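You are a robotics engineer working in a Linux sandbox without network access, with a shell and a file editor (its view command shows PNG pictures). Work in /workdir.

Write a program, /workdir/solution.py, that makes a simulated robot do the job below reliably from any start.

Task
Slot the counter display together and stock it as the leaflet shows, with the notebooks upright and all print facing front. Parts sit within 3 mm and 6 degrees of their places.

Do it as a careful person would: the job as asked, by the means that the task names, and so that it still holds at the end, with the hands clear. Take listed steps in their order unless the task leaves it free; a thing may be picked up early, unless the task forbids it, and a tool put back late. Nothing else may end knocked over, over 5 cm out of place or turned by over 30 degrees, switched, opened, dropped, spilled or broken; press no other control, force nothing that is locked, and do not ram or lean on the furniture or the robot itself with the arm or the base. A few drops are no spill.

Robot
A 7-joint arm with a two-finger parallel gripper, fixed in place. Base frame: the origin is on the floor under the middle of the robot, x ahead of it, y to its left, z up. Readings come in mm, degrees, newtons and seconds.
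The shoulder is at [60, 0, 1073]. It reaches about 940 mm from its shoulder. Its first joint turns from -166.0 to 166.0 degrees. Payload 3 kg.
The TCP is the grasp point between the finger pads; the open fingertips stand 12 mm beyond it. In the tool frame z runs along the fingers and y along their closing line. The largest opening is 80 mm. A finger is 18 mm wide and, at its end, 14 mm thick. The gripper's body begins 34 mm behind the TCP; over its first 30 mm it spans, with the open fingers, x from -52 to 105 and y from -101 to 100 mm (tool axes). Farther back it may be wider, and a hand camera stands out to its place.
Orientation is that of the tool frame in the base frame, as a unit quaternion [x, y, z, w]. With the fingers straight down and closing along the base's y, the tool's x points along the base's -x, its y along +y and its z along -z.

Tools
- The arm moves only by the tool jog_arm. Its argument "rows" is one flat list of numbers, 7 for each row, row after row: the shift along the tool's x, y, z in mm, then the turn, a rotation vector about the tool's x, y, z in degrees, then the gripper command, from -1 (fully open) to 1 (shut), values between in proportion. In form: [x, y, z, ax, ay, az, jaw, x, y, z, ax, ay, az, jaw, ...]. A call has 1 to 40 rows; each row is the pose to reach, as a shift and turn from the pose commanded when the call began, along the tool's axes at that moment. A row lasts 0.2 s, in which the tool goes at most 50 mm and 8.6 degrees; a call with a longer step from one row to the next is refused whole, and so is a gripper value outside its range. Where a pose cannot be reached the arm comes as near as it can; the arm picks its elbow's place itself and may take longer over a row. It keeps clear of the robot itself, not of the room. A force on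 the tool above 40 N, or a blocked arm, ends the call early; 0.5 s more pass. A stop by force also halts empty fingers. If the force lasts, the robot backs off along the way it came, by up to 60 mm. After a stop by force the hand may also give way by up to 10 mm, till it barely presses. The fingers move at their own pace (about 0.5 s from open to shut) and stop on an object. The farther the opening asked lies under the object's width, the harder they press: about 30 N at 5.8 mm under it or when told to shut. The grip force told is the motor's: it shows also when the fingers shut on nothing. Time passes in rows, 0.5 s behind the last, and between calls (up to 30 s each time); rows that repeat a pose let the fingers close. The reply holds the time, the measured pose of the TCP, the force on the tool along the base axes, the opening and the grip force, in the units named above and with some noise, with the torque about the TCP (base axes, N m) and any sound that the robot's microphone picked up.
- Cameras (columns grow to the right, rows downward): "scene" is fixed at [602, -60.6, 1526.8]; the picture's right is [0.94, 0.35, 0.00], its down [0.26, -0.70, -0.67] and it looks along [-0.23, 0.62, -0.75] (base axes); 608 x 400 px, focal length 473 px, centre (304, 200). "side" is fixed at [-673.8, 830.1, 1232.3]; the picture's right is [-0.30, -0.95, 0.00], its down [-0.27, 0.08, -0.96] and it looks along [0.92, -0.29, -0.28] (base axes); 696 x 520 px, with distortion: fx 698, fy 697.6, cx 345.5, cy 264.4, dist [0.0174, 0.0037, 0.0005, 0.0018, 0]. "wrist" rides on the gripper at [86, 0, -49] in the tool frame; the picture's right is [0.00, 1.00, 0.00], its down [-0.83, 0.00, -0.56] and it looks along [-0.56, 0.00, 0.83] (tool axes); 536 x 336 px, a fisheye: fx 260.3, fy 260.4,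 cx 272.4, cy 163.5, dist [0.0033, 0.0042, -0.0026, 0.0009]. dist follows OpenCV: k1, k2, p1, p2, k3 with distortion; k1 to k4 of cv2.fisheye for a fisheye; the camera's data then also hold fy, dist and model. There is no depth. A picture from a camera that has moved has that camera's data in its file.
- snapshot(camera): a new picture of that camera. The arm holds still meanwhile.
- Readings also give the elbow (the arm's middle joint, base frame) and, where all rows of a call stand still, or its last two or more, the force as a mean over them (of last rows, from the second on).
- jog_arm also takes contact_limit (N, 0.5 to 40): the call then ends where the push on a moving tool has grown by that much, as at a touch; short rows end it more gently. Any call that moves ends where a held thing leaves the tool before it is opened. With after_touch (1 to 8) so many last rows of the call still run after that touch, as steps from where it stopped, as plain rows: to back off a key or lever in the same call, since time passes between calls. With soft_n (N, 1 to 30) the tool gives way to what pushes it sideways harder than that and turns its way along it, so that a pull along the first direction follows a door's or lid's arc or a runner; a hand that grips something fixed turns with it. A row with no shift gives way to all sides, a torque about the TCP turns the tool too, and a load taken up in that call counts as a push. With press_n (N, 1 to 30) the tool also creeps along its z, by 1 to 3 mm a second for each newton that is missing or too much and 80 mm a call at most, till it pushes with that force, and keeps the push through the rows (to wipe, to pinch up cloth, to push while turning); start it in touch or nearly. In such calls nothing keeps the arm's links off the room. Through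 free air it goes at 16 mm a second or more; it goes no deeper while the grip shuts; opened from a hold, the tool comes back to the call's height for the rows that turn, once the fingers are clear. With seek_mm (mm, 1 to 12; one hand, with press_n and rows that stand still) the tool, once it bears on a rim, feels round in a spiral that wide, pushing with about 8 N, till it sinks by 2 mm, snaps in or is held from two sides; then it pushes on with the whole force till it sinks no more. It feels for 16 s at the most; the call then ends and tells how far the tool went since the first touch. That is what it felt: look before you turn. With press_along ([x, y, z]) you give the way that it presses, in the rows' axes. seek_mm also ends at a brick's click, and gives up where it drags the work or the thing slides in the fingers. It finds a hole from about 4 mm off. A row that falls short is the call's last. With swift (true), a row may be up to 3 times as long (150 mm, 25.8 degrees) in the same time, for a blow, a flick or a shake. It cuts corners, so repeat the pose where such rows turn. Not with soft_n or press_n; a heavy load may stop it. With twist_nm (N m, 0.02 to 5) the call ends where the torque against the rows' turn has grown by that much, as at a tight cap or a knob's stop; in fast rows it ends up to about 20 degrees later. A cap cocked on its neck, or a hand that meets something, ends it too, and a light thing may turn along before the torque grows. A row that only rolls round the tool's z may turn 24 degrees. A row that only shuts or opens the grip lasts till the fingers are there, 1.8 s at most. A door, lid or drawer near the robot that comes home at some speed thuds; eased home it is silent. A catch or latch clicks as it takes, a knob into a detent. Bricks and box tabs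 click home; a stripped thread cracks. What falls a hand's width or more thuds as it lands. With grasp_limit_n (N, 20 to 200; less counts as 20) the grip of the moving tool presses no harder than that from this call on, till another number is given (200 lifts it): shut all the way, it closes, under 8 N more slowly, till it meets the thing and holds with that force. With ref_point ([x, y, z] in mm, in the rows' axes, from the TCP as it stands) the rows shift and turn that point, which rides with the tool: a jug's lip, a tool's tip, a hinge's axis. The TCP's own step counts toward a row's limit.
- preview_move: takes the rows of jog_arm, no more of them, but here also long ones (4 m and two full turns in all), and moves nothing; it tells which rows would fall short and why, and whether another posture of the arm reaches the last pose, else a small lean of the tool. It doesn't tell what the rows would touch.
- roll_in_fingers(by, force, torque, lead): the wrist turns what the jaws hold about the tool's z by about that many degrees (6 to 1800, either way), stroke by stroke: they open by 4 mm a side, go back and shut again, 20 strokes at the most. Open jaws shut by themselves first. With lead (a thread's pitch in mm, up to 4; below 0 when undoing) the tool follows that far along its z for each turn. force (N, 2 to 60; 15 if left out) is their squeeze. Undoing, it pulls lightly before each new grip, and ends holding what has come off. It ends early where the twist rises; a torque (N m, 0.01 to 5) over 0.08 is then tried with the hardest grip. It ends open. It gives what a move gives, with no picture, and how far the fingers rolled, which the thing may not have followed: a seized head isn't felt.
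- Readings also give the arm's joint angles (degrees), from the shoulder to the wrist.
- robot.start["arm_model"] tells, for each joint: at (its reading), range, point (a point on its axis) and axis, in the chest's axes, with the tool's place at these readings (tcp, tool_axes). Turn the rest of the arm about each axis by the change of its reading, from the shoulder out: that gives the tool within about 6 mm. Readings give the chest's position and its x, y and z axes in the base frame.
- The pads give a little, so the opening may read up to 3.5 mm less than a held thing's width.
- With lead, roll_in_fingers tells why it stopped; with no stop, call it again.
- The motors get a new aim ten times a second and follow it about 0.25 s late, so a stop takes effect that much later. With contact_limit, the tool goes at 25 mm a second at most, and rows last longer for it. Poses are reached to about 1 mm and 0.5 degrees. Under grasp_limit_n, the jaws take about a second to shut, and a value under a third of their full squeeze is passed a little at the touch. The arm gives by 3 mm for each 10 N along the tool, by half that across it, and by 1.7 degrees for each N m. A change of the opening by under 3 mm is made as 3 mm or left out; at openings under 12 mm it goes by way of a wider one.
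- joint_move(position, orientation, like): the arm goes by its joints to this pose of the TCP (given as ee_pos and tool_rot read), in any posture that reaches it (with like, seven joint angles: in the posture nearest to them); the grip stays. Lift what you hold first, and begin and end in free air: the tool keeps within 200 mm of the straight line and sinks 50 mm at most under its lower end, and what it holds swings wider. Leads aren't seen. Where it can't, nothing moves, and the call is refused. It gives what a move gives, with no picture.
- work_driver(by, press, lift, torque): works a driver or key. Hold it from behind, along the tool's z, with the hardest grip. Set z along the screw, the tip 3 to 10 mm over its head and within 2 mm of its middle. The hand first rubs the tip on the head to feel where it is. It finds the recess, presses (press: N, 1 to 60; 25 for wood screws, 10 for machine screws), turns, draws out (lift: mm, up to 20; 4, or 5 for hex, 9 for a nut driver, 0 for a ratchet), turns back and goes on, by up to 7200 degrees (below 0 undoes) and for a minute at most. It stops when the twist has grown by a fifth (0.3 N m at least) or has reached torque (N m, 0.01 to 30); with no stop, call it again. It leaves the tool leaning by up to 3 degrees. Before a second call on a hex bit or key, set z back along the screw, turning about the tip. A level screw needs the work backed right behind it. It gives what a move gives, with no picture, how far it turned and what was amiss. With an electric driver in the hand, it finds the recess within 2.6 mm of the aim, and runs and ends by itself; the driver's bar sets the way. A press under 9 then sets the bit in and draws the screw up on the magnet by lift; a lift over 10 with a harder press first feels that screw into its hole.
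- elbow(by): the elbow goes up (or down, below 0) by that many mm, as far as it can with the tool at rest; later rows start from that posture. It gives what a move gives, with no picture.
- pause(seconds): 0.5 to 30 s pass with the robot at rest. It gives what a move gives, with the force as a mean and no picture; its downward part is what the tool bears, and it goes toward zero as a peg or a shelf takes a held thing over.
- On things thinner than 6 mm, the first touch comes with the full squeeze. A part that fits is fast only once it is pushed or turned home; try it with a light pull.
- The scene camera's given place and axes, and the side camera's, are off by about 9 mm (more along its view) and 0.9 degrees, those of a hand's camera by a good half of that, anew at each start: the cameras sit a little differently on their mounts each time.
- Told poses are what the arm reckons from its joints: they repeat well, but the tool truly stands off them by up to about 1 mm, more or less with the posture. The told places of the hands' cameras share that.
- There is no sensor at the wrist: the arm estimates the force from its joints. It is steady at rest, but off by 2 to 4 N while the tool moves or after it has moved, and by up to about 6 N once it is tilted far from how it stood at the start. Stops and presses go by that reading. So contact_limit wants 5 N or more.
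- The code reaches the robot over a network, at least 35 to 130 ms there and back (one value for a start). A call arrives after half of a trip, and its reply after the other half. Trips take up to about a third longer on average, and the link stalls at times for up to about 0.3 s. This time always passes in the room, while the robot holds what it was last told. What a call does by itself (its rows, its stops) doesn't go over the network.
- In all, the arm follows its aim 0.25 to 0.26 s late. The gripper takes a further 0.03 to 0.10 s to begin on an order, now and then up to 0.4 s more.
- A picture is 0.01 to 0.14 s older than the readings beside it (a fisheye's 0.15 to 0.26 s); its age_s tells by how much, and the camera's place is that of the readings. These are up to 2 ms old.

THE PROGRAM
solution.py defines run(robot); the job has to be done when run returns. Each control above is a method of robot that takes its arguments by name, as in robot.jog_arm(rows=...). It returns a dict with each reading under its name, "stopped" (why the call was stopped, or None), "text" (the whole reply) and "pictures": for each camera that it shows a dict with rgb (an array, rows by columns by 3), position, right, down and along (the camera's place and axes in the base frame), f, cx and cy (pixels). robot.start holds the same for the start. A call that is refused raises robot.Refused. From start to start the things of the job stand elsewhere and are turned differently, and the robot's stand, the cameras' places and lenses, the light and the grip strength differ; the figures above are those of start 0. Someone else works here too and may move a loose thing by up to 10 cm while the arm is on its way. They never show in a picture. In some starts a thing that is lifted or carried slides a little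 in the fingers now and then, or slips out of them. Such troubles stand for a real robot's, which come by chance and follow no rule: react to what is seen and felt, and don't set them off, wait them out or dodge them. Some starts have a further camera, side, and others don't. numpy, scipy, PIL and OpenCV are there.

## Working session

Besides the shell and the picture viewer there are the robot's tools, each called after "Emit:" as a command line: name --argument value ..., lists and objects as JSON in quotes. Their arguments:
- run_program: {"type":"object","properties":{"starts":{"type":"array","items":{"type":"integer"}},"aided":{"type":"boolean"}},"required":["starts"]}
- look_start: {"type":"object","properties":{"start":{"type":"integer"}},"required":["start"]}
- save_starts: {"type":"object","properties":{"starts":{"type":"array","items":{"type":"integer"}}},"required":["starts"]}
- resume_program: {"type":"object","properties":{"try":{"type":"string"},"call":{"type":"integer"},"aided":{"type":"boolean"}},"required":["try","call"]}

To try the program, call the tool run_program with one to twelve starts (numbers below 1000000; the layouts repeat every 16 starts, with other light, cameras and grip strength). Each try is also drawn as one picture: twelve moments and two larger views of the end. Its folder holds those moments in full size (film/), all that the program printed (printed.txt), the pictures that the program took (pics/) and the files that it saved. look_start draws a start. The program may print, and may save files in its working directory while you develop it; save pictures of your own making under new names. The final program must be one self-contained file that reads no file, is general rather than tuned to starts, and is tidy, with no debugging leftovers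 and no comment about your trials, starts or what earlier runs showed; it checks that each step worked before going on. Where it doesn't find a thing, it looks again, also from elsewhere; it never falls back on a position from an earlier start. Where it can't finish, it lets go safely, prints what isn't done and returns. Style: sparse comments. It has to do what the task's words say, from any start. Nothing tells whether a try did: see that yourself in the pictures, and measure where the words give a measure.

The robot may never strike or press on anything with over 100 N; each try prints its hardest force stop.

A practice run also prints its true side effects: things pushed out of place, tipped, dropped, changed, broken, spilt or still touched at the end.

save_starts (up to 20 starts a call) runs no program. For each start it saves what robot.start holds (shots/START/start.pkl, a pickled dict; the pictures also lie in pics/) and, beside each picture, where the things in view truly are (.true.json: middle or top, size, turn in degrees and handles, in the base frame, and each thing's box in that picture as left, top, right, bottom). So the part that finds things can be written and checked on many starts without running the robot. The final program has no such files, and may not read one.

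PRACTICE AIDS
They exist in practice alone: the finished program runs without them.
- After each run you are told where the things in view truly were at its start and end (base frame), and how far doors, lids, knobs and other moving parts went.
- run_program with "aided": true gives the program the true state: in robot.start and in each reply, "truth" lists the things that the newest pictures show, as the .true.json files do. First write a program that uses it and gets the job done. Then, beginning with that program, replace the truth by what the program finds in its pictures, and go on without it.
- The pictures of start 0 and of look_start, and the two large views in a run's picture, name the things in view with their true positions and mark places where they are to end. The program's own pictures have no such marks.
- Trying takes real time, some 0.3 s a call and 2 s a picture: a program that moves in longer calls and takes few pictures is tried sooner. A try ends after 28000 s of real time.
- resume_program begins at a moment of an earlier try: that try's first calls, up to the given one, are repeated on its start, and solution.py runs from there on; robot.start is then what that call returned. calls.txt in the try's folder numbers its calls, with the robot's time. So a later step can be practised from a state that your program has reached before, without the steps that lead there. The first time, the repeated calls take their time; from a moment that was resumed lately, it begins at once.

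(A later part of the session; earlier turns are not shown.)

```bash
cd /workdir/dev; ls -la; wc -l p?_*.py; cat p1_geo.py
```

```text
total 6092
drwxr-xr-x 2 agent agent    4096 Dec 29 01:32 .
drwxr-xr-x 8 agent agent    4096 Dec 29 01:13 ..
-rw-r--r-- 1 agent agent 6110522 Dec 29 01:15 fits.pkl
-rw-r--r-- 1 agent agent    2419 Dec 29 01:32 lib.py
-rw-r--r-- 1 agent agent    2050 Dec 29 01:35 o1.txt
-rw-r--r-- 1 agent agent    2087 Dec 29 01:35 o2.txt
-rw-r--r-- 1 agent agent   12205 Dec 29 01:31 p1_geo.py
-rw-r--r-- 1 agent agent    9856 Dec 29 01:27 p2_vis.py
-rw-r--r-- 1 agent agent    6831 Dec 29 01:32 p3_find.py
-rw-r--r-- 1 agent agent    7567 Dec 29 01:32 p4_arm.py
-rw-r--r-- 1 agent agent   21179 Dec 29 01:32 p5_job.py
-rw-r--r-- 1 agent agent     765 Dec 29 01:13 s14.pkl
-rw-r--r-- 1 agent agent    2397 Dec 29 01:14 s14b.pkl
-rw-r--r-- 1 agent agent     723 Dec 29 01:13 t1.py
-rw-r--r-- 1 agent agent    1774 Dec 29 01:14 t2.py
-rw-r--r-- 1 agent agent    1813 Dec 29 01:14 t3.py
-rw-r--r-- 1 agent agent     661 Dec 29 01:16 t4.py
-rw-r--r-- 1 agent agent    1123 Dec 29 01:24 t5.py
-rw-r--r-- 1 agent agent     393 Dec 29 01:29 t6.py
-rw-r--r-- 1 agent agent    1055 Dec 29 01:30 t7.py
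-rw-r--r-- 1 agent agent    1087 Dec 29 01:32 t8.py
  295 p1_geo.py
  181 p2_vis.py
  126 p3_find.py
  178 p4_arm.py
  429 p5_job.py
 1209 total
"""Slots the counter display together and stocks it, guided by the wrist camera.

Lengths are mm and angles degrees. A part's own frame has x along its width, y through
its thickness (print faces -y) and z up from its foot.
"""
import itertools

import cv2
import numpy as np
from scipy.ndimage import gaussian_filter1d
from scipy.spatial import ConvexHull
from scipy.spatial.transform import Rotation

TABLE = 740.0
SHOULDER = np.array([60.0, 0.0, 1073.0])

# Colours as they look beside the table's, which gives the white balance.
COLOURS = {
    "table": (110, 114, 126), "plinth": (190, 172, 160), "slot": (55, 47, 43), "face": (205, 165, 124),
    "edge": (116, 86, 66), "holder": (86, 63, 50), "orange": (245, 155, 70), "post": (185, 143, 113),
    "green": (72, 145, 100), "blue": (70, 92, 168), "red": (172, 46, 84), "black": (60, 56, 61),
    "pages": (190, 174, 178), "paper": (225, 205, 198), "pad": (60, 57, 58), "finger": (190, 182, 184),
}
MATERIALS = list(COLOURS)
PALETTE = np.array(list(COLOURS.values()), np.float32)


# ---------------------------------------------------------------- poses

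def pose(shift=(0, 0, 0), turn=(0, 0, 0)):
    m = np.eye(4)
    m[:3, :3] = Rotation.from_rotvec(np.asarray(turn, float), degrees=True).as_matrix()
    m[:3, 3] = shift
    return m


def standing(x, y, z, yaw=0.0):
    return pose((x, y, z), (0, 0, yaw))


def inverse(m):
    return np.linalg.inv(m)


def carry(m, points):
    return np.asarray(points, float) @ m[:3, :3].T + m[:3, 3]


def twist(m):
    return np.r_[m[:3, 3], Rotation.from_matrix(m[:3, :3]).as_rotvec(degrees=True)]


def heading(m):
    return np.degrees(np.arctan2(m[1, 0], m[0, 0]))


def bearing(p):
    return np.degrees(np.arctan2(p[1] - SHOULDER[1], p[0] - SHOULDER[0]))


def radius(p):
    return np.hypot(p[0] - SHOULDER[0], p[1] - SHOULDER[1])


def polar(azimuth, r, z):
    a = np.radians(azimuth)
    return np.array([SHOULDER[0] + r * np.cos(a), SHOULDER[1] + r * np.sin(a), z])


def wrap(angle):
    return (angle + 180) % 360 - 180


def unit(v):
    return v / (np.linalg.norm(v, axis=-1, keepdims=True) + 1e-9)


# ---------------------------------------------------------------- shapes

class Solid:
    """A convex piece; its faces across y have one material, the others another."""
    PLANES = 14

    def __init__(self, corners, face, rim=None):
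        self.corners = np.array(corners, float)
        equations = ConvexHull(self.corners).equations
        planes = equations[np.unique(equations.round(3) + 0.0, axis=0, return_index=True)[1]]
        on = np.abs(self.corners @ planes[:, :3].T + planes[:, 3]) < 1e-3
        self.edges = [(self.corners[i], self.corners[j])
                      for i, j in itertools.combinations(range(len(on)), 2) if (on[i] & on[j]).sum() > 1]
        self.planes = planes[np.arange(self.PLANES) % len(planes)]
        self.material = np.where(np.abs(self.planes[:, 1]) > 0.99, MATERIALS.index(face), MATERIALS.index(rim or face))


def plate(outline, y=(-2, 2), face="face", rim="edge"):
    return Solid([(x, side, z) for x, z in outline for side in y], face, rim)


def block(x, y, z, face, rim=None):
    return Solid(list(itertools.product(x, y, z)), face, rim)


def peg(x, y, rings, material, sides=12):
    turns = (np.arange(sides) + 0.5) * 2 * np.pi / sides
    return Solid([(x + r * np.cos(a), y + r * np.sin(a), z) for r, z in rings for a in turns], material)


def mirrored(outline):
    return [[(side * x, z) for x, z in outline] for side in (-1, 1)]


SLOT_X, SLOT_Y, HOLE_X, HOLE_Y, PLINTH_TOP = 90.0, -13.0, 60.0, 32.0, 22.0
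PITCH, GAP = 17.0, 2.25
POST_Y = 5.75


def plinth_shape():
    top = (PLINTH_TOP, PLINTH_TOP + 0.02)
    solids = [block((-112, 112), (-55, 55), (0, PLINTH_TOP), "plinth")]
    for s in (-1, 1):
        solids += [block((s * 5, s * 84), (-9.5, 0.5), (PLINTH_TOP, 52), "plinth"),
                   block((s * SLOT_X - 2.3, s * SLOT_X + 2.3), (SLOT_Y - 25.3, SLOT_Y + 25.3), top, "slot"),
                   peg(s * HOLE_X, HOLE_Y, [(4.3, z) for z in top], "slot")]
    return solids


def side_shape():
    a, b = PITCH - GAP, PITCH + GAP
    return [plate(outline) for outline in (
        [(-23.5, 0), (23.5, 0), (25, 1.5), (25, 14), (-25, 14), (-25, 1.5)],
        [(-34, 14), (34, 14), (34, 34), (-34, 34)],
        [(-34, 34), (-b, 34), (-b, 68), (-b - 1, 72.6), (-34, 52)],
        [(-a, 34), (-GAP, 34), (-GAP, 93), (-GAP - 1, 98), (1 - a, 82.4), (-a, 76)],
        [(GAP, 34), (a, 34), (a, 113), (a - 1, 118), (10, 118), (GAP + 1, 107.9), (GAP, 102)],
        [(b, 34), (34, 34), (34, 118), (b + 1, 118), (b, 113)])]


def cross_shape(height):
    a, b = SLOT_X - GAP, SLOT_X + GAP
    outlines = [[(1 - a, 0), (a - 1, 0), (a, 4), (a, 20), (-a, 20), (-a, 4)],
                [(-104, 20), (104, 20), (104, 36), (-104, 36)]]
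    outlines += mirrored([(b + 1, 0), (104, 0), (104, 20), (b, 20), (b, 4)])
    outlines += mirrored([(GAP, 36), (104, 36), (104, height - 5), (99, height), (GAP + 1, height), (GAP, height - 4)])
    return [plate(outline) for outline in outlines]


def divider_shape():
    a, b = PITCH - GAP, PITCH + GAP
    outlines = [[(-30, 16), (30, 16), (30, 105), (0, 105), (-30, 40)]]
    outlines += mirrored([(b + 1, 0), (30, 0), (30, 16), (b, 16), (b, 4)])
    outlines += mirrored([(GAP + 1, 0), (a - 1, 0), (a, 4), (a, 16), (GAP, 16), (GAP, 4)])
    return [plate(outline) for outline in outlines]


def notebook_shape(colour):
    layers = ((-4.05, -3.7), colour), ((-3.7, 3.7), "pages"), ((3.7, 4.05), colour)
    return [block((-36, 40.3), y, (0, 127), material) for y, material in layers]


def header_shape():
    solids = [block((-95, 95), (-2 - POST_Y, 2 - POST_Y), (178, 244), "orange")]
    for x in (-HOLE_X, HOLE_X):
        solids += [peg(x, 0, [(3.9, 4), (3.9, 214)], "post", 8), peg(x, 0, [(2, 0), (3.9, 4)], "post", 8)]
    return solids


def holder_shape(grooves):
    solids = [block((-112, 112), (-110, 110), (0, 8), "holder")]
    for y, width in grooves:
        solids += [block((-108, 108), (y + s * width / 2, y + s * (width / 2 + 8)), (8, 24), "holder") for s in (-1, 1)]
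    return solids


def leaflet_shape():
    lean = pose(turn=(-30, 0, 0))
    return [Solid(carry(lean, list(itertools.product((-213, 213), (0, 3), (0, 305)))), "paper")]


def finger_shape(opening):
    solids = []
    for s in (-1, 1):
        g = opening / 2
        solids += [block((-9, 9), (s * g, s * (g + 14)), (-9, 12), "pad"),
                   Solid([(x, s * (g + y), z) for x in (-11, 11) for y, z in ((3, -9), (15, -9), (14, -40), (34, -40))],
                         "finger")]
    return solids


class Body:
    """A rigid thing, posed in its parent's frame."""

    def __init__(self, name, solids, parent=None, local=None):
        self.name, self.parent, self.local = name, parent, local
        self.reshape(solids)

    def reshape(self, solids):
        self.solids = solids
        self.planes = np.array([s.planes for s in solids])
        self.material = np.array([s.material for s in solids])
        self.corners = np.vstack([s.corners for s in solids])
        self.edges = np.array([(a, b) for s in solids for a, b in s.edges if np.linalg.norm(b - a) > 1.5])
        self.skin = self.surface()

    def edge_points(self, eye, spacing):
        """Points along the edges with their directions, about spacing radians apart as seen from eye."""
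        a, b = self.edges[:, 0], self.edges[:, 1]
        eye = carry(inverse(self.world), eye)
        angle = np.linalg.norm(unit(a - eye) - unit(b - eye), axis=1) / spacing
        count = np.where(angle > 0.3, np.ceil(angle).astype(int) + 1, 0)
        edge = np.repeat(np.arange(len(a)), count)
        share = (np.arange(len(edge)) - (np.cumsum(count) - count)[edge] + 1) / (count[edge] + 1)
        return a[edge] + share[:, None] * (b - a)[edge], unit(b - a)[edge]

    def surface(self, spacing=7.0):
        points = []
        for solid in self.solids:
            for a, b, c in solid.corners[ConvexHull(solid.corners).simplices]:
                n, m = (int(np.linalg.norm(d - a) / spacing * 2) + 1 for d in (b, c))
                u, v = np.meshgrid(np.linspace(0, 1, n + 1), np.linspace(0, 1, m + 1))
                points.append((a + u[..., None] * (b - a) + v[..., None] * (c - a))[u + v < 1.001])
        points = np.vstack(points)
        return points[np.unique(np.floor(points / spacing), axis=0, return_index=True)[1]]

    @property
    def world(self):
        return self.local if self.parent is None else self.parent.world @ self.local

    def within(self, other):
        return self is other or (self.parent is not None and self.parent.within(other))

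    def attach(self, parent):
        self.local, self.parent = inverse(parent.world) @ self.world, parent


def cast(bodies, origin, rays):
    """Follows unit rays to the first surface: its distance, body, material and normal."""
    down = np.minimum(rays[:, 2], -1e-3)
    depth = (TABLE - origin[2]) / down
    owner, material = np.full(len(rays), -1), np.zeros(len(rays), int)
    normal = np.tile([0.0, 0.0, 1.0], (len(rays), 1))
    for index, body in enumerate(bodies):
        m = body.world
        start, along = carry(inverse(m), origin), rays @ m[:3, :3] + 1e-12
        t0, t1 = (body.corners.min(0) - start) / along, (body.corners.max(0) - start) / along
        near = np.flatnonzero(np.maximum(np.minimum(t0, t1).max(1), 0) <= np.maximum(t0, t1).min(1))
        if not len(near):
            continue
        slope = np.einsum("ni,spi->nsp", along[near], body.planes[..., :3])
        t = -(body.planes[..., :3] @ start + body.planes[..., 3]) / slope
        entries = np.where(slope < 0, t, -np.inf)
        entry = entries.max(2)
        entry[(entry <= 0) | (entry > np.where(slope > 0, t, np.inf).min(2))] = np.inf
        solid, row = entry.argmin(1), np.arange(len(near))
        first = entry[row, solid] < depth[near]
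        hit, solid, row = near[first], solid[first], row[first]
        face = entries[row, solid].argmax(1)
        depth[hit], owner[hit], material[hit] = entry[row, solid], index, body.material[solid, face]
        normal[hit] = body.planes[solid, face, :3] @ m[:3, :3].T
    return depth, owner, material, normal


class Scene:
    """What is known of the work place."""

    def __init__(self):
        self.plinth = Body("plinth", plinth_shape())
        self.book_holder = Body("book holder", holder_shape([(-90, 4.8), (-35, 4.8), (25, 9.6), (90, 9.6)]))
        self.board_holder = Body("board holder", holder_shape([(-90, 4.8), (-35, 4.8), (25, 4.8)])
                                 + [block((-80, 80), (75.5, 105), (8, 40), "holder")])
        self.leaflet = Body("leaflet", leaflet_shape())
        self.hand = Body("hand", finger_shape(80))
        self.opening = 80
        books, boards = self.book_holder, self.board_holder
        self.sides = [Body("side board", side_shape(), books, standing(x, -90, 8)) for x in (-58, 58)]
        self.divider = Body("divider", divider_shape(), books, standing(0, -35, 8))
        self.notebooks = [Body(colour + " notebook", notebook_shape(colour), books, standing(x, y, 8))
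                          for colour, x, y in (("green", -57, 25), ("blue", 57, 25), ("black", -57, 90), ("red", 57, 90))]
        self.boards = [Body(name + " cross board", cross_shape(height), boards, standing(0, y, 8))
                       for name, height, y in (("low", 48, -90), ("medium", 74, -35), ("tall", 100, 25))]
        self.header = Body("header", header_shape(), boards, standing(0, 90.5, 8))
        self.parts = self.sides + self.boards + [self.divider] + self.notebooks + [self.header]
        self.bases = [self.plinth, books, boards, self.leaflet]

    def set_hand(self, where, opening):
        if abs(opening - self.opening) > 0.5:
            self.hand.reshape(finger_shape(opening))
            self.opening = opening
        self.hand.local = where

    def known(self):
        return [b for b in self.bases + self.parts + [self.hand]
                if b.local is not None and (b.parent is None or b.parent.local is not None)]

    def group(self, base):
        return [b for b in self.bases + self.parts if b.within(base)]
```

```bash
cd /workdir/dev; cat p2_vis.py p3_find.py
```

```text
# ---------------------------------------------------------------- seeing

class Lens:
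    """The wrist camera's error on its mount, as a pose in the camera's frame."""

    def __init__(self):
        self.local = np.eye(4)


class View:
    """One picture of the wrist camera, with the pose of the hand that took it."""

    def __init__(self, picture, lens, hand, opening):
        self.image = picture["rgb"].astype(np.float32)
        self.lens, self.hand, self.opening = lens, hand, opening
        self.told = pose(picture["position"])
        u, _, vt = np.linalg.svd(np.array([picture["right"], picture["down"], picture["along"]], float).T)
        self.told[:3, :3] = u @ vt
        self.focal = np.array([picture["f"], picture.get("fy", picture["f"])])
        self.centre = np.array([picture["cx"], picture["cy"]])
        self.dist = picture["dist"]

    @property
    def camera(self):
        return self.told @ self.lens.local

    def project(self, points):
        q = carry(inverse(self.camera), points)
        r = np.hypot(q[..., 0], q[..., 1]) + 1e-9
        angle = np.arctan2(r, q[..., 2])
        bent = angle * np.polyval(list(self.dist[::-1]) + [1], np.minimum(angle, 1.3) ** 2)
        return q[..., :2] * (bent / r)[..., None] * self.focal + self.centre

    def inside(self, uv, margin=4):
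        height, width = self.image.shape[:2]
        in_circle = np.linalg.norm((uv - self.centre) / self.focal, axis=-1) < 1.02
        return in_circle & (uv > margin).all(-1) & (uv < (width - 1 - margin, height - 1 - margin)).all(-1)

    def sample(self, uv, image=None):
        uv = uv.astype(np.float32)
        return cv2.remap(self.image if image is None else image, uv[..., 0], uv[..., 1], cv2.INTER_LINEAR,
                         borderMode=cv2.BORDER_REPLICATE)


class Edges:
    """The edges that some bodies should show in a view, and the picture's profile across each."""
    STEP = 0.25

    def __init__(self, scene, view, bodies, reach):
        self.view, self.bodies = view, bodies
        scene.set_hand(view.hand, view.opening)
        eye = view.camera[:3, 3]
        pixel = 1 / view.focal[0]
        samples = [b.edge_points(eye, 4 * pixel) for b in bodies]
        self.owner = np.concatenate([np.full(len(p), k) for k, (p, _) in enumerate(samples)])
        self.local = np.vstack([p for p, _ in samples])
        tangent = np.vstack([t @ b.world[:3, :3].T for b, (_, t) in zip(bodies, samples)])
        points = self.points()
        across = np.cross(unit(points - eye), tangent)
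        keep = np.flatnonzero(view.inside(view.project(points)) & (np.linalg.norm(across, axis=1) > 0.1))
        points, across, tangent = points[keep], unit(across[keep]), tangent[keep]

        distance, rays, known = np.linalg.norm(points - eye, axis=1), unit(points - eye), scene.known()
        seen = cast(known, eye, rays)[0] > distance - 0.5
        depths, _, materials, normals = zip(*(cast(known, eye, unit(rays + k * pixel * across)) for k in (-0.9, 0.9)))
        seen &= np.abs(np.array(depths) - distance).min(0) < 6 * pixel * distance
        left, right = (PALETTE[m] * (0.78 + 0.22 * n[:, 2:].clip(-0.5, 1)) for m, n in zip(materials, normals))
        crease = materials[0] == materials[1]
        change = np.where(crease[:, None], 0.2 * left * ((normals[0] * normals[1]).sum(1) < 0.6)[:, None], right - left)
        contrast = np.linalg.norm(change, axis=1) / ((left + right).mean(1) / 2 + 15)
        use = seen & (contrast > 0.2)
        self.owner, self.local = self.owner[keep[use]], self.local[keep[use]]
        points, across, tangent, change, contrast, crease = (
            v[use] for v in (points, across, tangent, change, contrast, crease))
        self.weight = np.minimum(contrast / 0.8, 1)

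        self.uv = view.project(points)
        along = unit(view.project(points + 0.1 * tangent) - self.uv)
        self.normal = along[:, ::-1] * (-1, 1)
        self.normal *= np.sign(((view.project(points + 0.1 * across) - self.uv) * self.normal).sum(1))[:, None]
        self.offsets = np.arange(-reach - 3, reach + 3.01, self.STEP)
        self.slope = self.strength = np.zeros((0, len(self.offsets)))
        if len(points):
            track = self.uv[:, None] + self.offsets[:, None] * self.normal[:, None]
            profile = sum(view.sample(track + k * along[:, None]) for k in (-0.8, 0, 0.8)) / 3
            gradient = gaussian_filter1d(profile, 0.6 / self.STEP, axis=1, order=1) / self.STEP
            level = gaussian_filter1d(profile.mean(2), 1.5 / self.STEP, axis=1) + 15
            self.slope = (gradient * unit(change)[:, None]).sum(2)
            self.slope[crease] = np.abs(self.slope[crease])
            agreement = (self.slope / (np.linalg.norm(gradient, axis=2) + 1e-3)).clip(0, 1)
            self.strength = (self.slope * agreement / level / contrast[:, None] / 0.2).clip(0, 1) * view.inside(track, 1)

    def points(self):
        points = np.zeros_like(self.local)
        for k, body in enumerate(self.bodies):
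            points[self.owner == k] = carry(body.world, self.local[self.owner == k])
        return points

    def shifts(self):
        return ((self.view.project(self.points()) - self.uv) * self.normal).sum(1)

    def jacobian(self, thing, pivot):
        """Pixels across each edge for each mm and degree that a body, or the lens, moves in its frame."""
        points = self.points()
        if isinstance(thing, Lens):
            frame, follows = self.view.camera, -np.ones(len(points))
        else:
            frame, follows = thing.world @ pose(pivot), np.array([b.within(thing) for b in self.bodies])[self.owner]
        here = self.view.project(points)
        slopes = np.stack([((self.view.project(points + 0.01 * axis) - here) * self.normal).sum(1) * 100
                           for axis in frame[:3, :3].T], 1)
        arms = carry(inverse(frame), points)
        return np.c_[slopes, np.radians(np.cross(arms, slopes))] * follows[:, None]

    def match(self, window):
        """The nearest fitting edge in the picture for each point: its offset and how sure it is."""
        slope, expected = self.slope, self.shifts()
        peak = np.zeros(slope.shape, bool)
        peak[:, 1:-1] = (slope[:, 1:-1] >= slope[:, :-2]) & (slope[:, 1:-1] > slope[:, 2:])
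        away = (self.offsets - expected[:, None]) / window
        best = (peak * self.strength * np.exp(-away ** 2 / 2) * (np.abs(away) < 2)).argmax(1).clip(1, slope.shape[1] - 2)
        row = np.arange(len(best))
        a, b, c = (slope[row, best + k] for k in (-1, 0, 1))
        found = self.offsets[best] + self.STEP * (0.5 * (a - c) / np.minimum(a - 2 * b + c, -1e-6)).clip(-1, 1)
        sure = self.strength[row, best] * peak[row, best] * (np.abs(away[row, best]) < 2)
        return found, np.where(sure > 0.2, sure, 0)

    def support(self, body=None):
        """The share of the expected edges that the picture shows where they should be."""
        found, sure = self.match(1.0)
        weight = self.weight * (1 if body is None else self.owner == self.bodies.index(body))
        good = (sure > 0.25) & (np.abs(found - self.shifts()) < 0.9)
        return (weight * good).sum() / (weight.sum() + 2)


def nudge(thing, step, pivot=(0, 0, 0)):
    thing.local = thing.local @ pose(pivot) @ pose(step[:3], step[3:]) @ pose(-np.asarray(pivot))


def search(scene, view, body, spans, pivot=(0, 0, 0), reach=24):
    """Moves a body to where its edges fit best, within spans of shift and turn."""
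    edges = Edges(scene, view, scene.group(body), reach)
    if len(edges.uv) < 8:
        return
    pick = np.linspace(0, len(edges.uv) - 1, min(len(edges.uv), 500)).astype(int)
    jacobian = edges.jacobian(body, pivot)[pick]
    pixels = np.sqrt((jacobian ** 2).mean(0)) * spans
    axes = [np.linspace(-s, s, 2 * int(np.clip(np.ceil(n / 0.9), 1, 14)) + 1) if s else [0] for s, n in zip(spans, pixels)]
    steps = np.array(list(itertools.product(*axes)), np.float32)
    strength = gaussian_filter1d(edges.strength[pick], 0.5 / edges.STEP, axis=1) * edges.weight[pick, None]
    strength[:, [0, -1]] = 0
    index = np.rint((steps @ jacobian.T.astype(np.float32) - edges.offsets[0]) / edges.STEP).astype(np.int32)
    score = strength[np.arange(len(pick)), index.clip(0, len(edges.offsets) - 1)].sum(1)
    score *= 1 - 0.04 * np.linalg.norm(steps / np.maximum(spans, 1e-6), axis=1)
    nudge(body, steps[score.argmax()], pivot)


def refine(scene, views, freedom, windows=(2.0, 1.0, 0.7), pivots=None):
    """Fits poses to the edges in the views. freedom gives each thing's likely error in shift and turn."""
    things = list(freedom)
    pivots = [(pivots or {}).get(t, (0, 0, 0)) for t in things]
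    bodies = [b for b in scene.known() if any(b.within(t) for t in things) and b is not scene.hand]
    sigma = np.maximum(np.concatenate([freedom[t] for t in things]), 1e-4)
    total = np.zeros(len(sigma))
    for window in windows:
        sets = [Edges(scene, view, bodies, 2 * window + 1) for view in views]
        jacobian = np.vstack([np.hstack([e.jacobian(t, p) for t, p in zip(things, pivots)]) for e in sets])
        matches = [e.match(window) for e in sets]
        gap = np.concatenate([found for found, _ in matches])
        weight = np.concatenate([sure * e.weight for (_, sure), e in zip(matches, sets)])
        step = np.zeros(len(sigma))
        for _ in range(6):
            w = weight / (1 + ((gap - jacobian @ step) / (0.5 * window)) ** 2) / 0.6 ** 2
            normal = jacobian.T @ (jacobian * w[:, None]) + np.diag(sigma ** -2)
            step = np.linalg.solve(normal, jacobian.T @ (w * gap) - total / sigma ** 2)
        total += step
        for thing, pivot, part in zip(things, pivots, step.reshape(-1, 6)):
            nudge(thing, part, pivot)
    return sets, np.sqrt(np.diag(np.linalg.inv(normal))).reshape(-1, 6)


TONE = np.array([[1, 1, 1], [3, 0, -3], [-1.5, 3, -1.5]], np.float32) / 3
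KINDS = {"edge": "holder", "face": "holder", "post": "holder", "pages": "plinth", "slot": "plinth"}
CELL = 6.0


def tones(view):
    """Log brightness and two log colour ratios of each pixel, taken against the table's."""
    logs = np.log(cv2.GaussianBlur(view.image, (0, 0), 0.8) + 8) @ TONE.T
    ring = np.array([[polar(a, r, TABLE) for r in range(380, 900, 15)] for a in range(0, 360, 2)])
    uv = view.project(ring)
    ground = view.sample(uv, logs)[view.inside(uv)]
    table = np.median(ground[ground[:, 1] <= np.quantile(ground[:, 1], 0.25)], 0)
    for _ in range(3):
        table = np.median(ground[(np.abs(ground - table) <= (0.6, 0.07, 0.07)).all(1)], 0)
    return logs - table


def likeness(tone, material):
    """How much each pixel looks like a material, from 0 to 1."""
    shade = 0.8 if material in ("green", "blue", "red", "black", "orange", "paper", "face") else 1.0
    centre = TONE @ np.log((np.array(COLOURS[material]) * shade + 8) / (np.array(COLOURS["table"]) + 8))
    spread = np.array([0.35, 0.07, 0.05]) + np.array([0, 0.13, 0.13]) * np.linalg.norm(centre[1:])
    away = (tone - centre) / spread
    if material == "holder":
        away[..., 0] -= away[..., 0].clip(0, 2)
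    like = np.exp(-0.5 * (away ** 2).sum(-1)).astype(np.float32)
    if material == "paper":
        busy = cv2.blur(np.abs(tone[..., 0] - cv2.blur(tone[..., 0], (7, 7))), (21, 21))
        like = cv2.blur(like, (5, 5)) * (busy / 0.06).clip(0, 1) * 1.5
    return like


def unhidden(scene, view):
    """A mask of the pixels that neither the fingers nor what they hold cover."""
    scene.set_hand(view.hand, view.opening)
    covered = np.zeros(view.image.shape[:2], np.uint8)
    for body in (b for b in scene.known() if b.within(scene.hand)):
        for solid in body.solids:
            outline = cv2.convexHull(view.project(carry(body.world, solid.corners)).astype(np.int32))
            cv2.fillConvexPoly(covered, outline, 1)
    return 1 - cv2.dilate(covered, np.ones((13, 13), np.uint8)).astype(np.float32)


def template(scene, base, eye):
    """Points on a standing thing and on the table round it, with what each should look like from eye."""
    bodies = scene.group(base)
    lo, hi = base.corners.min(0) - 14, base.corners.max(0) + 14
    ring = [(x, y, 0) for x in np.linspace(lo[0], hi[0], 25) for y in (lo[1], hi[1])]
    ring += [(x, y, 0) for y in np.linspace(lo[1], hi[1], 25) for x in (lo[0], hi[0])]
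    if base is scene.leaflet:
        ring = [p for p in ring if p[1] < 100]
    points = np.vstack([carry(b.world, b.skin) for b in bodies] + [carry(base.world, ring)])
    if base is scene.leaflet:
        points = points[points[:, 2] < TABLE + 130]
    distance = np.linalg.norm(points - eye, axis=1)
    depth, _, material, _ = cast(bodies, eye, unit(points - eye))
    kinds = np.array([KINDS.get(m, m) for m in MATERIALS])[material]
    seen = np.abs(depth - distance) < 1
    seen[:-len(ring)] &= kinds[:-len(ring)] != "table"
    local, entries = carry(inverse(base.world), points), []
    for kind in np.unique(kinds[seen]):
        mine = local[seen & (kinds == kind)]
        count = min(len(mine), 60 if kind == "table" else int(4 * np.sqrt(len(mine))))
        entries += [(kind, p) for p in mine[np.random.default_rng(0).permutation(len(mine))[:count]]]
    return entries


def candidates(scene, views, entries, centre, span, count):
    """The best few places and headings on the table for a template."""
    half, margin = int(span / CELL), int(270 / CELL)
    ticks = np.arange(-half - margin, half + margin + 1) * CELL
    grid = np.stack(np.meshgrid(centre[0] + ticks, centre[1] + ticks, indexing="ij"), -1)
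    likes = [{kind: likeness(tone, kind) for kind in {k for k, _ in entries}} for tone in map(tones, views)]
    masks, maps, levels = [unhidden(scene, v) for v in views], {}, {}
    for kind, p in entries:
        level = round(p[2] / 12) * 12
        if level not in levels:
            points = np.dstack([grid, np.full(grid.shape[:2], TABLE + level)])
            levels[level] = [(uv, v.inside(uv) * v.sample(uv, mask))
                             for v, mask in zip(views, masks) for uv in [v.project(points)]]
        if (kind, level) not in maps:
            total = sum(v.sample(uv, like[kind]) * ok for v, like, (uv, ok) in zip(views, likes, levels[level]))
            maps[kind, level] = ((total + 0.03) / (sum(ok for _, ok in levels[level]) + 0.1)).astype(np.float32)
    places = np.array([p for _, p in entries])
    groups = np.array([int(kind == "table") for kind, _ in entries])
    yaws, size = np.arange(0, 360, 5), 2 * half + 1
    score = np.zeros((len(yaws), size, size), np.float32)
    for layer, yaw in zip(score, yaws):
        cells = np.rint(carry(standing(0, 0, 0, yaw), places)[:, :2] / CELL).astype(int) + margin
        sums = np.zeros((2, size, size), np.float32)
        for (kind, p), group, (i, j) in zip(entries, groups, cells):
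            sums[group] += maps[kind, round(p[2] / 12) * 12][i:i + size, j:j + size]
        layer += np.sqrt(sums.prod(0) / np.bincount(groups).prod())
    found = []
    for _ in range(count):
        k, i, j = np.unravel_index(score.argmax(), score.shape)
        found.append((score[k, i, j], standing(*grid[i + margin, j + margin], TABLE, yaws[k])))
        score[(k + np.arange(-4, 5)) % len(yaws), max(i - 6, 0):i + 7, max(j - 6, 0):j + 7] = 0
    return found


def find(scene, views, base, calibrated=True):
    """Searches the views for a thing that stands on the table; tells whether it was found."""
    before, lens = base.local, views[0].lens
    if before is None:
        base.local = standing(0, 0, TABLE)
        eye = np.array([0, 0 if base is scene.plinth else -300 if base is scene.leaflet else -150, TABLE + 420])
        centre, span = np.mean([v.hand[:2, 3] for v in views], 0), 620
    else:
        eye, centre, span = views[-1].camera[:3, 3], before[:2, 3], 170
    mount, results = lens.local, []
    for colour_score, guess in candidates(scene, views, template(scene, base, eye), centre, span, 6):
        base.local = guess
        view = min(views, key=lambda v: np.linalg.norm(v.project(guess[:3, 3] + (0, 0, 30)) - v.centre))
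        search(scene, view, base, (14, 14, 0, 0, 0, 6))
        freedom = {base: (10, 10, 0, 0, 0, 5)} | ({} if calibrated else {lens: (4, 4, 4, 0.6, 0.6, 0.6)})
        (edges,), _ = refine(scene, [view], freedom, (3, 2, 1))
        results.append((edges.support(), colour_score, base.local))
        lens.local = mount
    support, colour_score, best = max(results, key=lambda r: r[0] + r[1])
    note("find", base.name, [r[:2] for r in results])  #D
    found = support > 0.5 and colour_score > 0.4
    base.local = best if found else before
    return found
```

```bash
cd /workdir/dev; cat p4_arm.py lib.py t8.py
```

```text
# ---------------------------------------------------------------- moving

DOWN = np.diag([-1.0, 1, -1, 1])
STRETCH = 706.0
HAND_BOXES = np.array([
    [(-28, -101, -107), (28, 101, -34)],   # body
    [(-55, -25, -85), (-28, 25, -45)],
    [(75, -18, -82), (113, 18, -44)],      # camera
    [(28, -15, -95), (95, 15, -68)],
    [(-48, -90, -165), (48, 90, -107)],    # last link
], float)


class Trouble(Exception):
    """A step went wrong; it may be tried again."""


def pointing_down(position, yaw, lean=0.0):
    """A hand pose whose camera looks towards yaw; lean swings the fingers that way."""
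    return standing(*position, yaw) @ pose(turn=(0, -lean, 0)) @ DOWN


def shifted(m, x=0.0, y=0.0, z=0.0):
    return pose((x, y, z)) @ m


def coordinates(hand):
    """Azimuth, radius, height, yaw from the azimuth, and tilt: smooth to move in for this arm."""
    axis = np.cross((0, 0, -1), hand[:3, 2])
    tilt = unit(axis) * np.degrees(np.arctan2(np.linalg.norm(axis), -hand[2, 2]))
    yaw, azimuth = heading(pose(turn=-tilt) @ hand @ DOWN), bearing(hand[:3, 3])
    return np.r_[azimuth, radius(hand[:3, 3]), hand[2, 3], wrap(yaw - azimuth - 45) + 45,
                 carry(standing(0, 0, 0, -yaw), tilt)[:2]]


def from_coordinates(c):
    return standing(*polar(*c[:3]), c[0] + c[3]) @ pose(turn=(c[4], c[5], 0)) @ DOWN


def between(start, goal, step, eased=False):
    """Poses from start (left out) to goal, at most step mm or a fifth as many degrees apart."""
    a, b = coordinates(start), coordinates(goal)
    d = b - a
    length = np.linalg.norm([np.radians(d[0]) * max(a[1], b[1]), d[1], d[2]])
    count = max(1, int(np.ceil(max(length / step, np.linalg.norm([d[0] + d[3], d[4], d[5]]) * 5 / step))))
    speeds = np.r_[0.3, 0.7, np.ones(count - 2), 0.7, 0.3] if eased and count > 2 else np.ones(count)
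    return [from_coordinates(a + d * share) for share in np.cumsum(speeds) / speeds.sum()]


def links(hand):
    """Where the flange, wrist and elbow would be with the elbow up."""
    axis = hand[:3, 2]
    flange = hand[:3, 3] - 207 * axis
    forearm = flange - SHOULDER
    for _ in range(3):
        wrist = flange - 88 * unit(forearm - forearm @ axis * axis)
        span, way = np.linalg.norm(wrist - SHOULDER), unit(wrist - SHOULDER)
        along = (327 ** 2 - 393 ** 2 + span ** 2) / (2 * span)
        elbow = SHOULDER + along * way + np.sqrt(max(327 ** 2 - along ** 2, 0)) * unit((0, 0, 1) - way[2] * way)
        forearm = wrist - elbow
    return flange, wrist, elbow


def in_reach(hand):
    flange, wrist, _ = links(hand)
    x, y, _ = (wrist - flange) @ hand[:3, :3]
    turns = wrap(np.degrees(np.arctan2(y, x)) - 45), coordinates(hand)[3] - 45
    return np.linalg.norm(wrist - SHOULDER) < STRETCH and np.abs(turns).max() < 154


def pulled_in(hand):
    """The pose, drawn towards the robot as far as the arm's length asks."""
    c = coordinates(hand)
    while np.linalg.norm(links(from_coordinates(c))[1] - SHOULDER) > STRETCH - 12 and c[1] > 300:
        c[1] -= 8
    return from_coordinates(c)


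def box_distance(points, lo, hi):
    out = np.maximum(lo - points, points - hi)
    return (np.linalg.norm(out.clip(0), axis=-1) + out.max(-1).clip(None, 0)).min(initial=99)


def clearance(hand, cloud, load=None):
    """How far the hand, the wrist and a load (body, pose in the hand) stay from the points."""
    near = cloud[np.linalg.norm(cloud - hand[:3, 3], axis=1) < 380]
    gaps = [box_distance(carry(inverse(hand), near)[:, None], HAND_BOXES[:, 0], HAND_BOXES[:, 1])]
    for a, b in itertools.pairwise(links(hand)):
        along = ((near - a) @ (b - a) / ((b - a) @ (b - a))).clip(0, 1)
        gaps.append(np.linalg.norm(near - a - along[:, None] * (b - a), axis=1).min(initial=999) - 62)
    if load:
        body, local = load
        gaps.append(box_distance(carry(inverse(hand @ local), near), body.corners.min(0), body.corners.max(0)) + 4)
    return min(gaps)


def way_clearance(poses, cloud, load=None, enough=-99):
    least = 99
    for hand in [poses[0]] + [h for a, b in itertools.pairwise(poses) for h in between(a, b, 16)]:
        least = min(least, clearance(hand, cloud, load) if in_reach(hand) else -99)
        if least <= enough:
            break
    return least


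def way_out(low, height, cloud, load=None):
    """The clearest way from a pose among the things up to the travelling height, and its clearance."""
    wanted = min(clearance(low, cloud, load) - 1, 18)
    best, best_gap = [low], -99
    sidesteps = [(0, 0)] + [(d, a) for d in (35, 70, 110) for a in range(0, 360, 45)]
    for distance, angle in sidesteps:
        a = np.radians(coordinates(low)[[0, 3]].sum() + angle)
        aside = shifted(low, distance * np.cos(a), distance * np.sin(a))
        top = pulled_in(shifted(aside, z=max(height - low[2, 3], 0)))
        way = [low] + [aside] * (distance > 0) + [top]
        gap = way_clearance(way, cloud, load, best_gap + 3)
        if gap > best_gap + 3:
            best, best_gap = way, gap
        if best_gap >= wanted:
            break
    return best, best_gap


class Arm:
    def __init__(self, robot):
        self.robot, self.reading = robot, robot.start
        self.lens, self.fix, self.jaw = Lens(), np.eye(4), -1.0
        self.mount = inverse(self.read_pose()) @ View(robot.start["pictures"]["wrist"], self.lens, None, 0).told

    def read_pose(self):
        m = pose(self.reading["ee_pos"])
        m[:3, :3] = Rotation.from_quat(self.reading["tool_rot"]).as_matrix()
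        return m

    @property
    def pose(self):
        """The hand's pose, made to agree with the camera's in the last picture."""
        return self.read_pose() @ self.fix

    @property
    def opening(self):
        return self.reading["opening"]

    def look(self):
        view = View(self.robot.snapshot(camera="wrist")["pictures"]["wrist"], self.lens, None, self.opening)
        view.hand, view.read = view.told @ inverse(self.mount), self.read_pose()
        self.fix = inverse(view.read) @ view.hand
        return view

    def follow(self, poses, **options):
        """Runs through the poses; tells whether nothing stopped the arm."""
        while poses:
            here = self.pose
            turned = [abs((coordinates(p) - coordinates(here))[[0, 3]].sum()) > 150 for p in poses[:39]]
            count = turned.index(True) if any(turned) else len(turned)
            part, poses = poses[:count], poses[count:]
            rows = [np.r_[twist(inverse(here) @ p), self.jaw] for p in part + part[-1:]]
            self.reading = self.robot.jog_arm(rows=np.ravel(rows).tolist(), **options)
            if self.reading["stopped"] or "out of reach" in self.reading["text"]:
                note("stop", self.reading["stopped"] or "out of reach", self.reading["ee_pos"], self.reading["wrist_force"])  #D
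                return False
        return True

    def move(self, *goals, step=40):
        way = [p for a, b in itertools.pairwise((self.pose,) + goals) for p in between(a, b, step, eased=True)]
        if not self.follow(way):
            raise Trouble(self.reading["stopped"] or "out of reach")

    def feel(self, *goals, force=7):
        """Moves slowly until something is touched; tells whether the goal was reached without a touch."""
        way = [p for a, b in itertools.pairwise((self.pose,) + goals) for p in between(a, b, 4)]
        return self.follow(way, contact_limit=force)

    def grip(self, opening):
        self.jaw = 1 - opening / 40
        self.reading = self.robot.jog_arm(rows=[0, 0, 0, 0, 0, 0, self.jaw] * 3)
import pickle,os,sys,time
D=os.path.dirname(os.path.abspath(__file__))
for f in sorted(os.listdir(D)):
    if f[0]=='p' and f[1].isdigit() and f.endswith('.py'): exec(compile(open(D+'/'+f).read(),f,'exec'))
np.set_printoptions(precision=2,suppress=True,linewidth=200)
def load(d): return pickle.load(open('/workdir/runs/'+d+'/log.pkl','rb'))
def things(l):
    T=l['truth']; return T['things'] if isinstance(T,dict) else T
def hand_of(l):
    m=np.eye(4); m[:3,:3]=Rotation.from_quat(l['q']).as_matrix(); m[:3,3]=l['p']; return m
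def set_truth(sc,T):
    for t in T:
        c=t['centre']; P=standing(c[0],c[1],TABLE,t['yaw'])
        if t['name']=='display plinth': sc.plinth.local=P
        if t['name']=='divider': sc.book_holder.local=P@standing(0,35,0)
        if t['name']=='medium cross board': sc.board_holder.local=P@standing(0,35,0)
def draw(view,e,sc=3,crop=None,found=True):
    im=cv2.resize(view.image.astype(np.uint8)[...,::-1],None,fx=sc,fy=sc,interpolation=cv2.INTER_CUBIC)
    if e is not None:
        f,s=e.match(1.0); sh=e.shifts()
        for uv,n,a,b,c in zip(e.uv,e.normal,f,s,sh):
            p=(uv+n*c+.5)*sc-.5
            col=(0,255,0) if b>.25 and abs(a-c)<.9 else (0,0,255)
            cv2.circle(im,(int(p[0]*16),int(p[1]*16)),16,col,-1,cv2.LINE_AA,4)
    im=im[::-1,::-1]
    if crop: im=im[crop[1]*sc:crop[3]*sc,crop[0]*sc:crop[2]*sc]
    return np.ascontiguousarray(im)
def montage(ims,cols,name='/workdir/tmp/a.png'):
    h=max(i.shape[0] for i in ims); w=max(i.shape[1] for i in ims)
    ims=[np.pad(i,((0,h-i.shape[0]),(0,w-i.shape[1]),(0,0))) for i in ims]
    while len(ims)%cols: ims.append(ims[0]*0)
    cv2.imwrite(name,np.vstack([np.hstack(ims[i:i+cols]) for i in range(0,len(ims),cols)]))
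FLAT=np.array([10,10,0,0,0,5.])
def unproject(v,uv):
    q=(uv-v.centre)/v.focal; r=np.linalg.norm(q,axis=1)+1e-9; a=r.copy()
    for _ in range(4): a=r/np.polyval(list(v.dist[::-1])+[1],a**2)
    return np.c_[q/r[:,None]*np.sin(a)[:,None],np.cos(a)]@v.camera[:3,:3].T
RUNS=[d for d in sorted(os.listdir('/workdir/runs')) if d[:3] in('006','007') and os.path.exists('/workdir/runs/'+d+'/log.pkl')]
DEBUG=True
def fmt(a):
    if isinstance(a,str) or a is None: return str(a)
    if isinstance(a,(float,np.floating)): return '%.2f'%a
    if isinstance(a,(list,tuple,np.ndarray)): return '['+' '.join(fmt(x) for x in a)+']'
    return str(a)
def note(*a):
    if DEBUG: print(*map(fmt,a))
# offline feasibility of the plan on the sixteen layouts (no leaflet)
from lib import *
import json,lib
class R: pass
for s in map(int,sys.argv[1:]):
    r=R(); r.start=pickle.load(open(f'/workdir/shots/{s}/start.pkl','rb'))
    J=Job(r); sc=J.scene
    for c in r.start['pictures']: set_truth(sc,json.load(open(f'/workdir/shots/{s}/pics/000_{c}.true.json'))['things'])
    sc.header.local=sc.header.local@pose(turn=(1,0,0))
    lib.DEBUG=False; out=[]; t=time.time()
    def drag(h,g): out.append('DRAG%d'%np.linalg.norm((g-h.local)[:3,3])); h.local=g
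    def pick(p,h): out.append('%s%s'%(p.name[:4],'+' if h[0,0]>0 else '-')+last[0])
    def place(st,seat): st.part.parent=st.base; st.part.local=seat
    J.drag,J.pick,J.place=drag,pick,place; J.is_seated=lambda s:True
    last=['']; ch=J.choose
    def choose(st):
        o=ch(st); last[0]='(%d,%d)'%o[0]; return o
    J.choose=choose
    for st in J.steps:
        try: J.install(st)
        except Trouble as e: out.append('!!'+str(e)+last[0]); place(st,st.seats[0])
    print(s,' '.join(out),'%.0fs'%(time.time()-t),flush=True)
```

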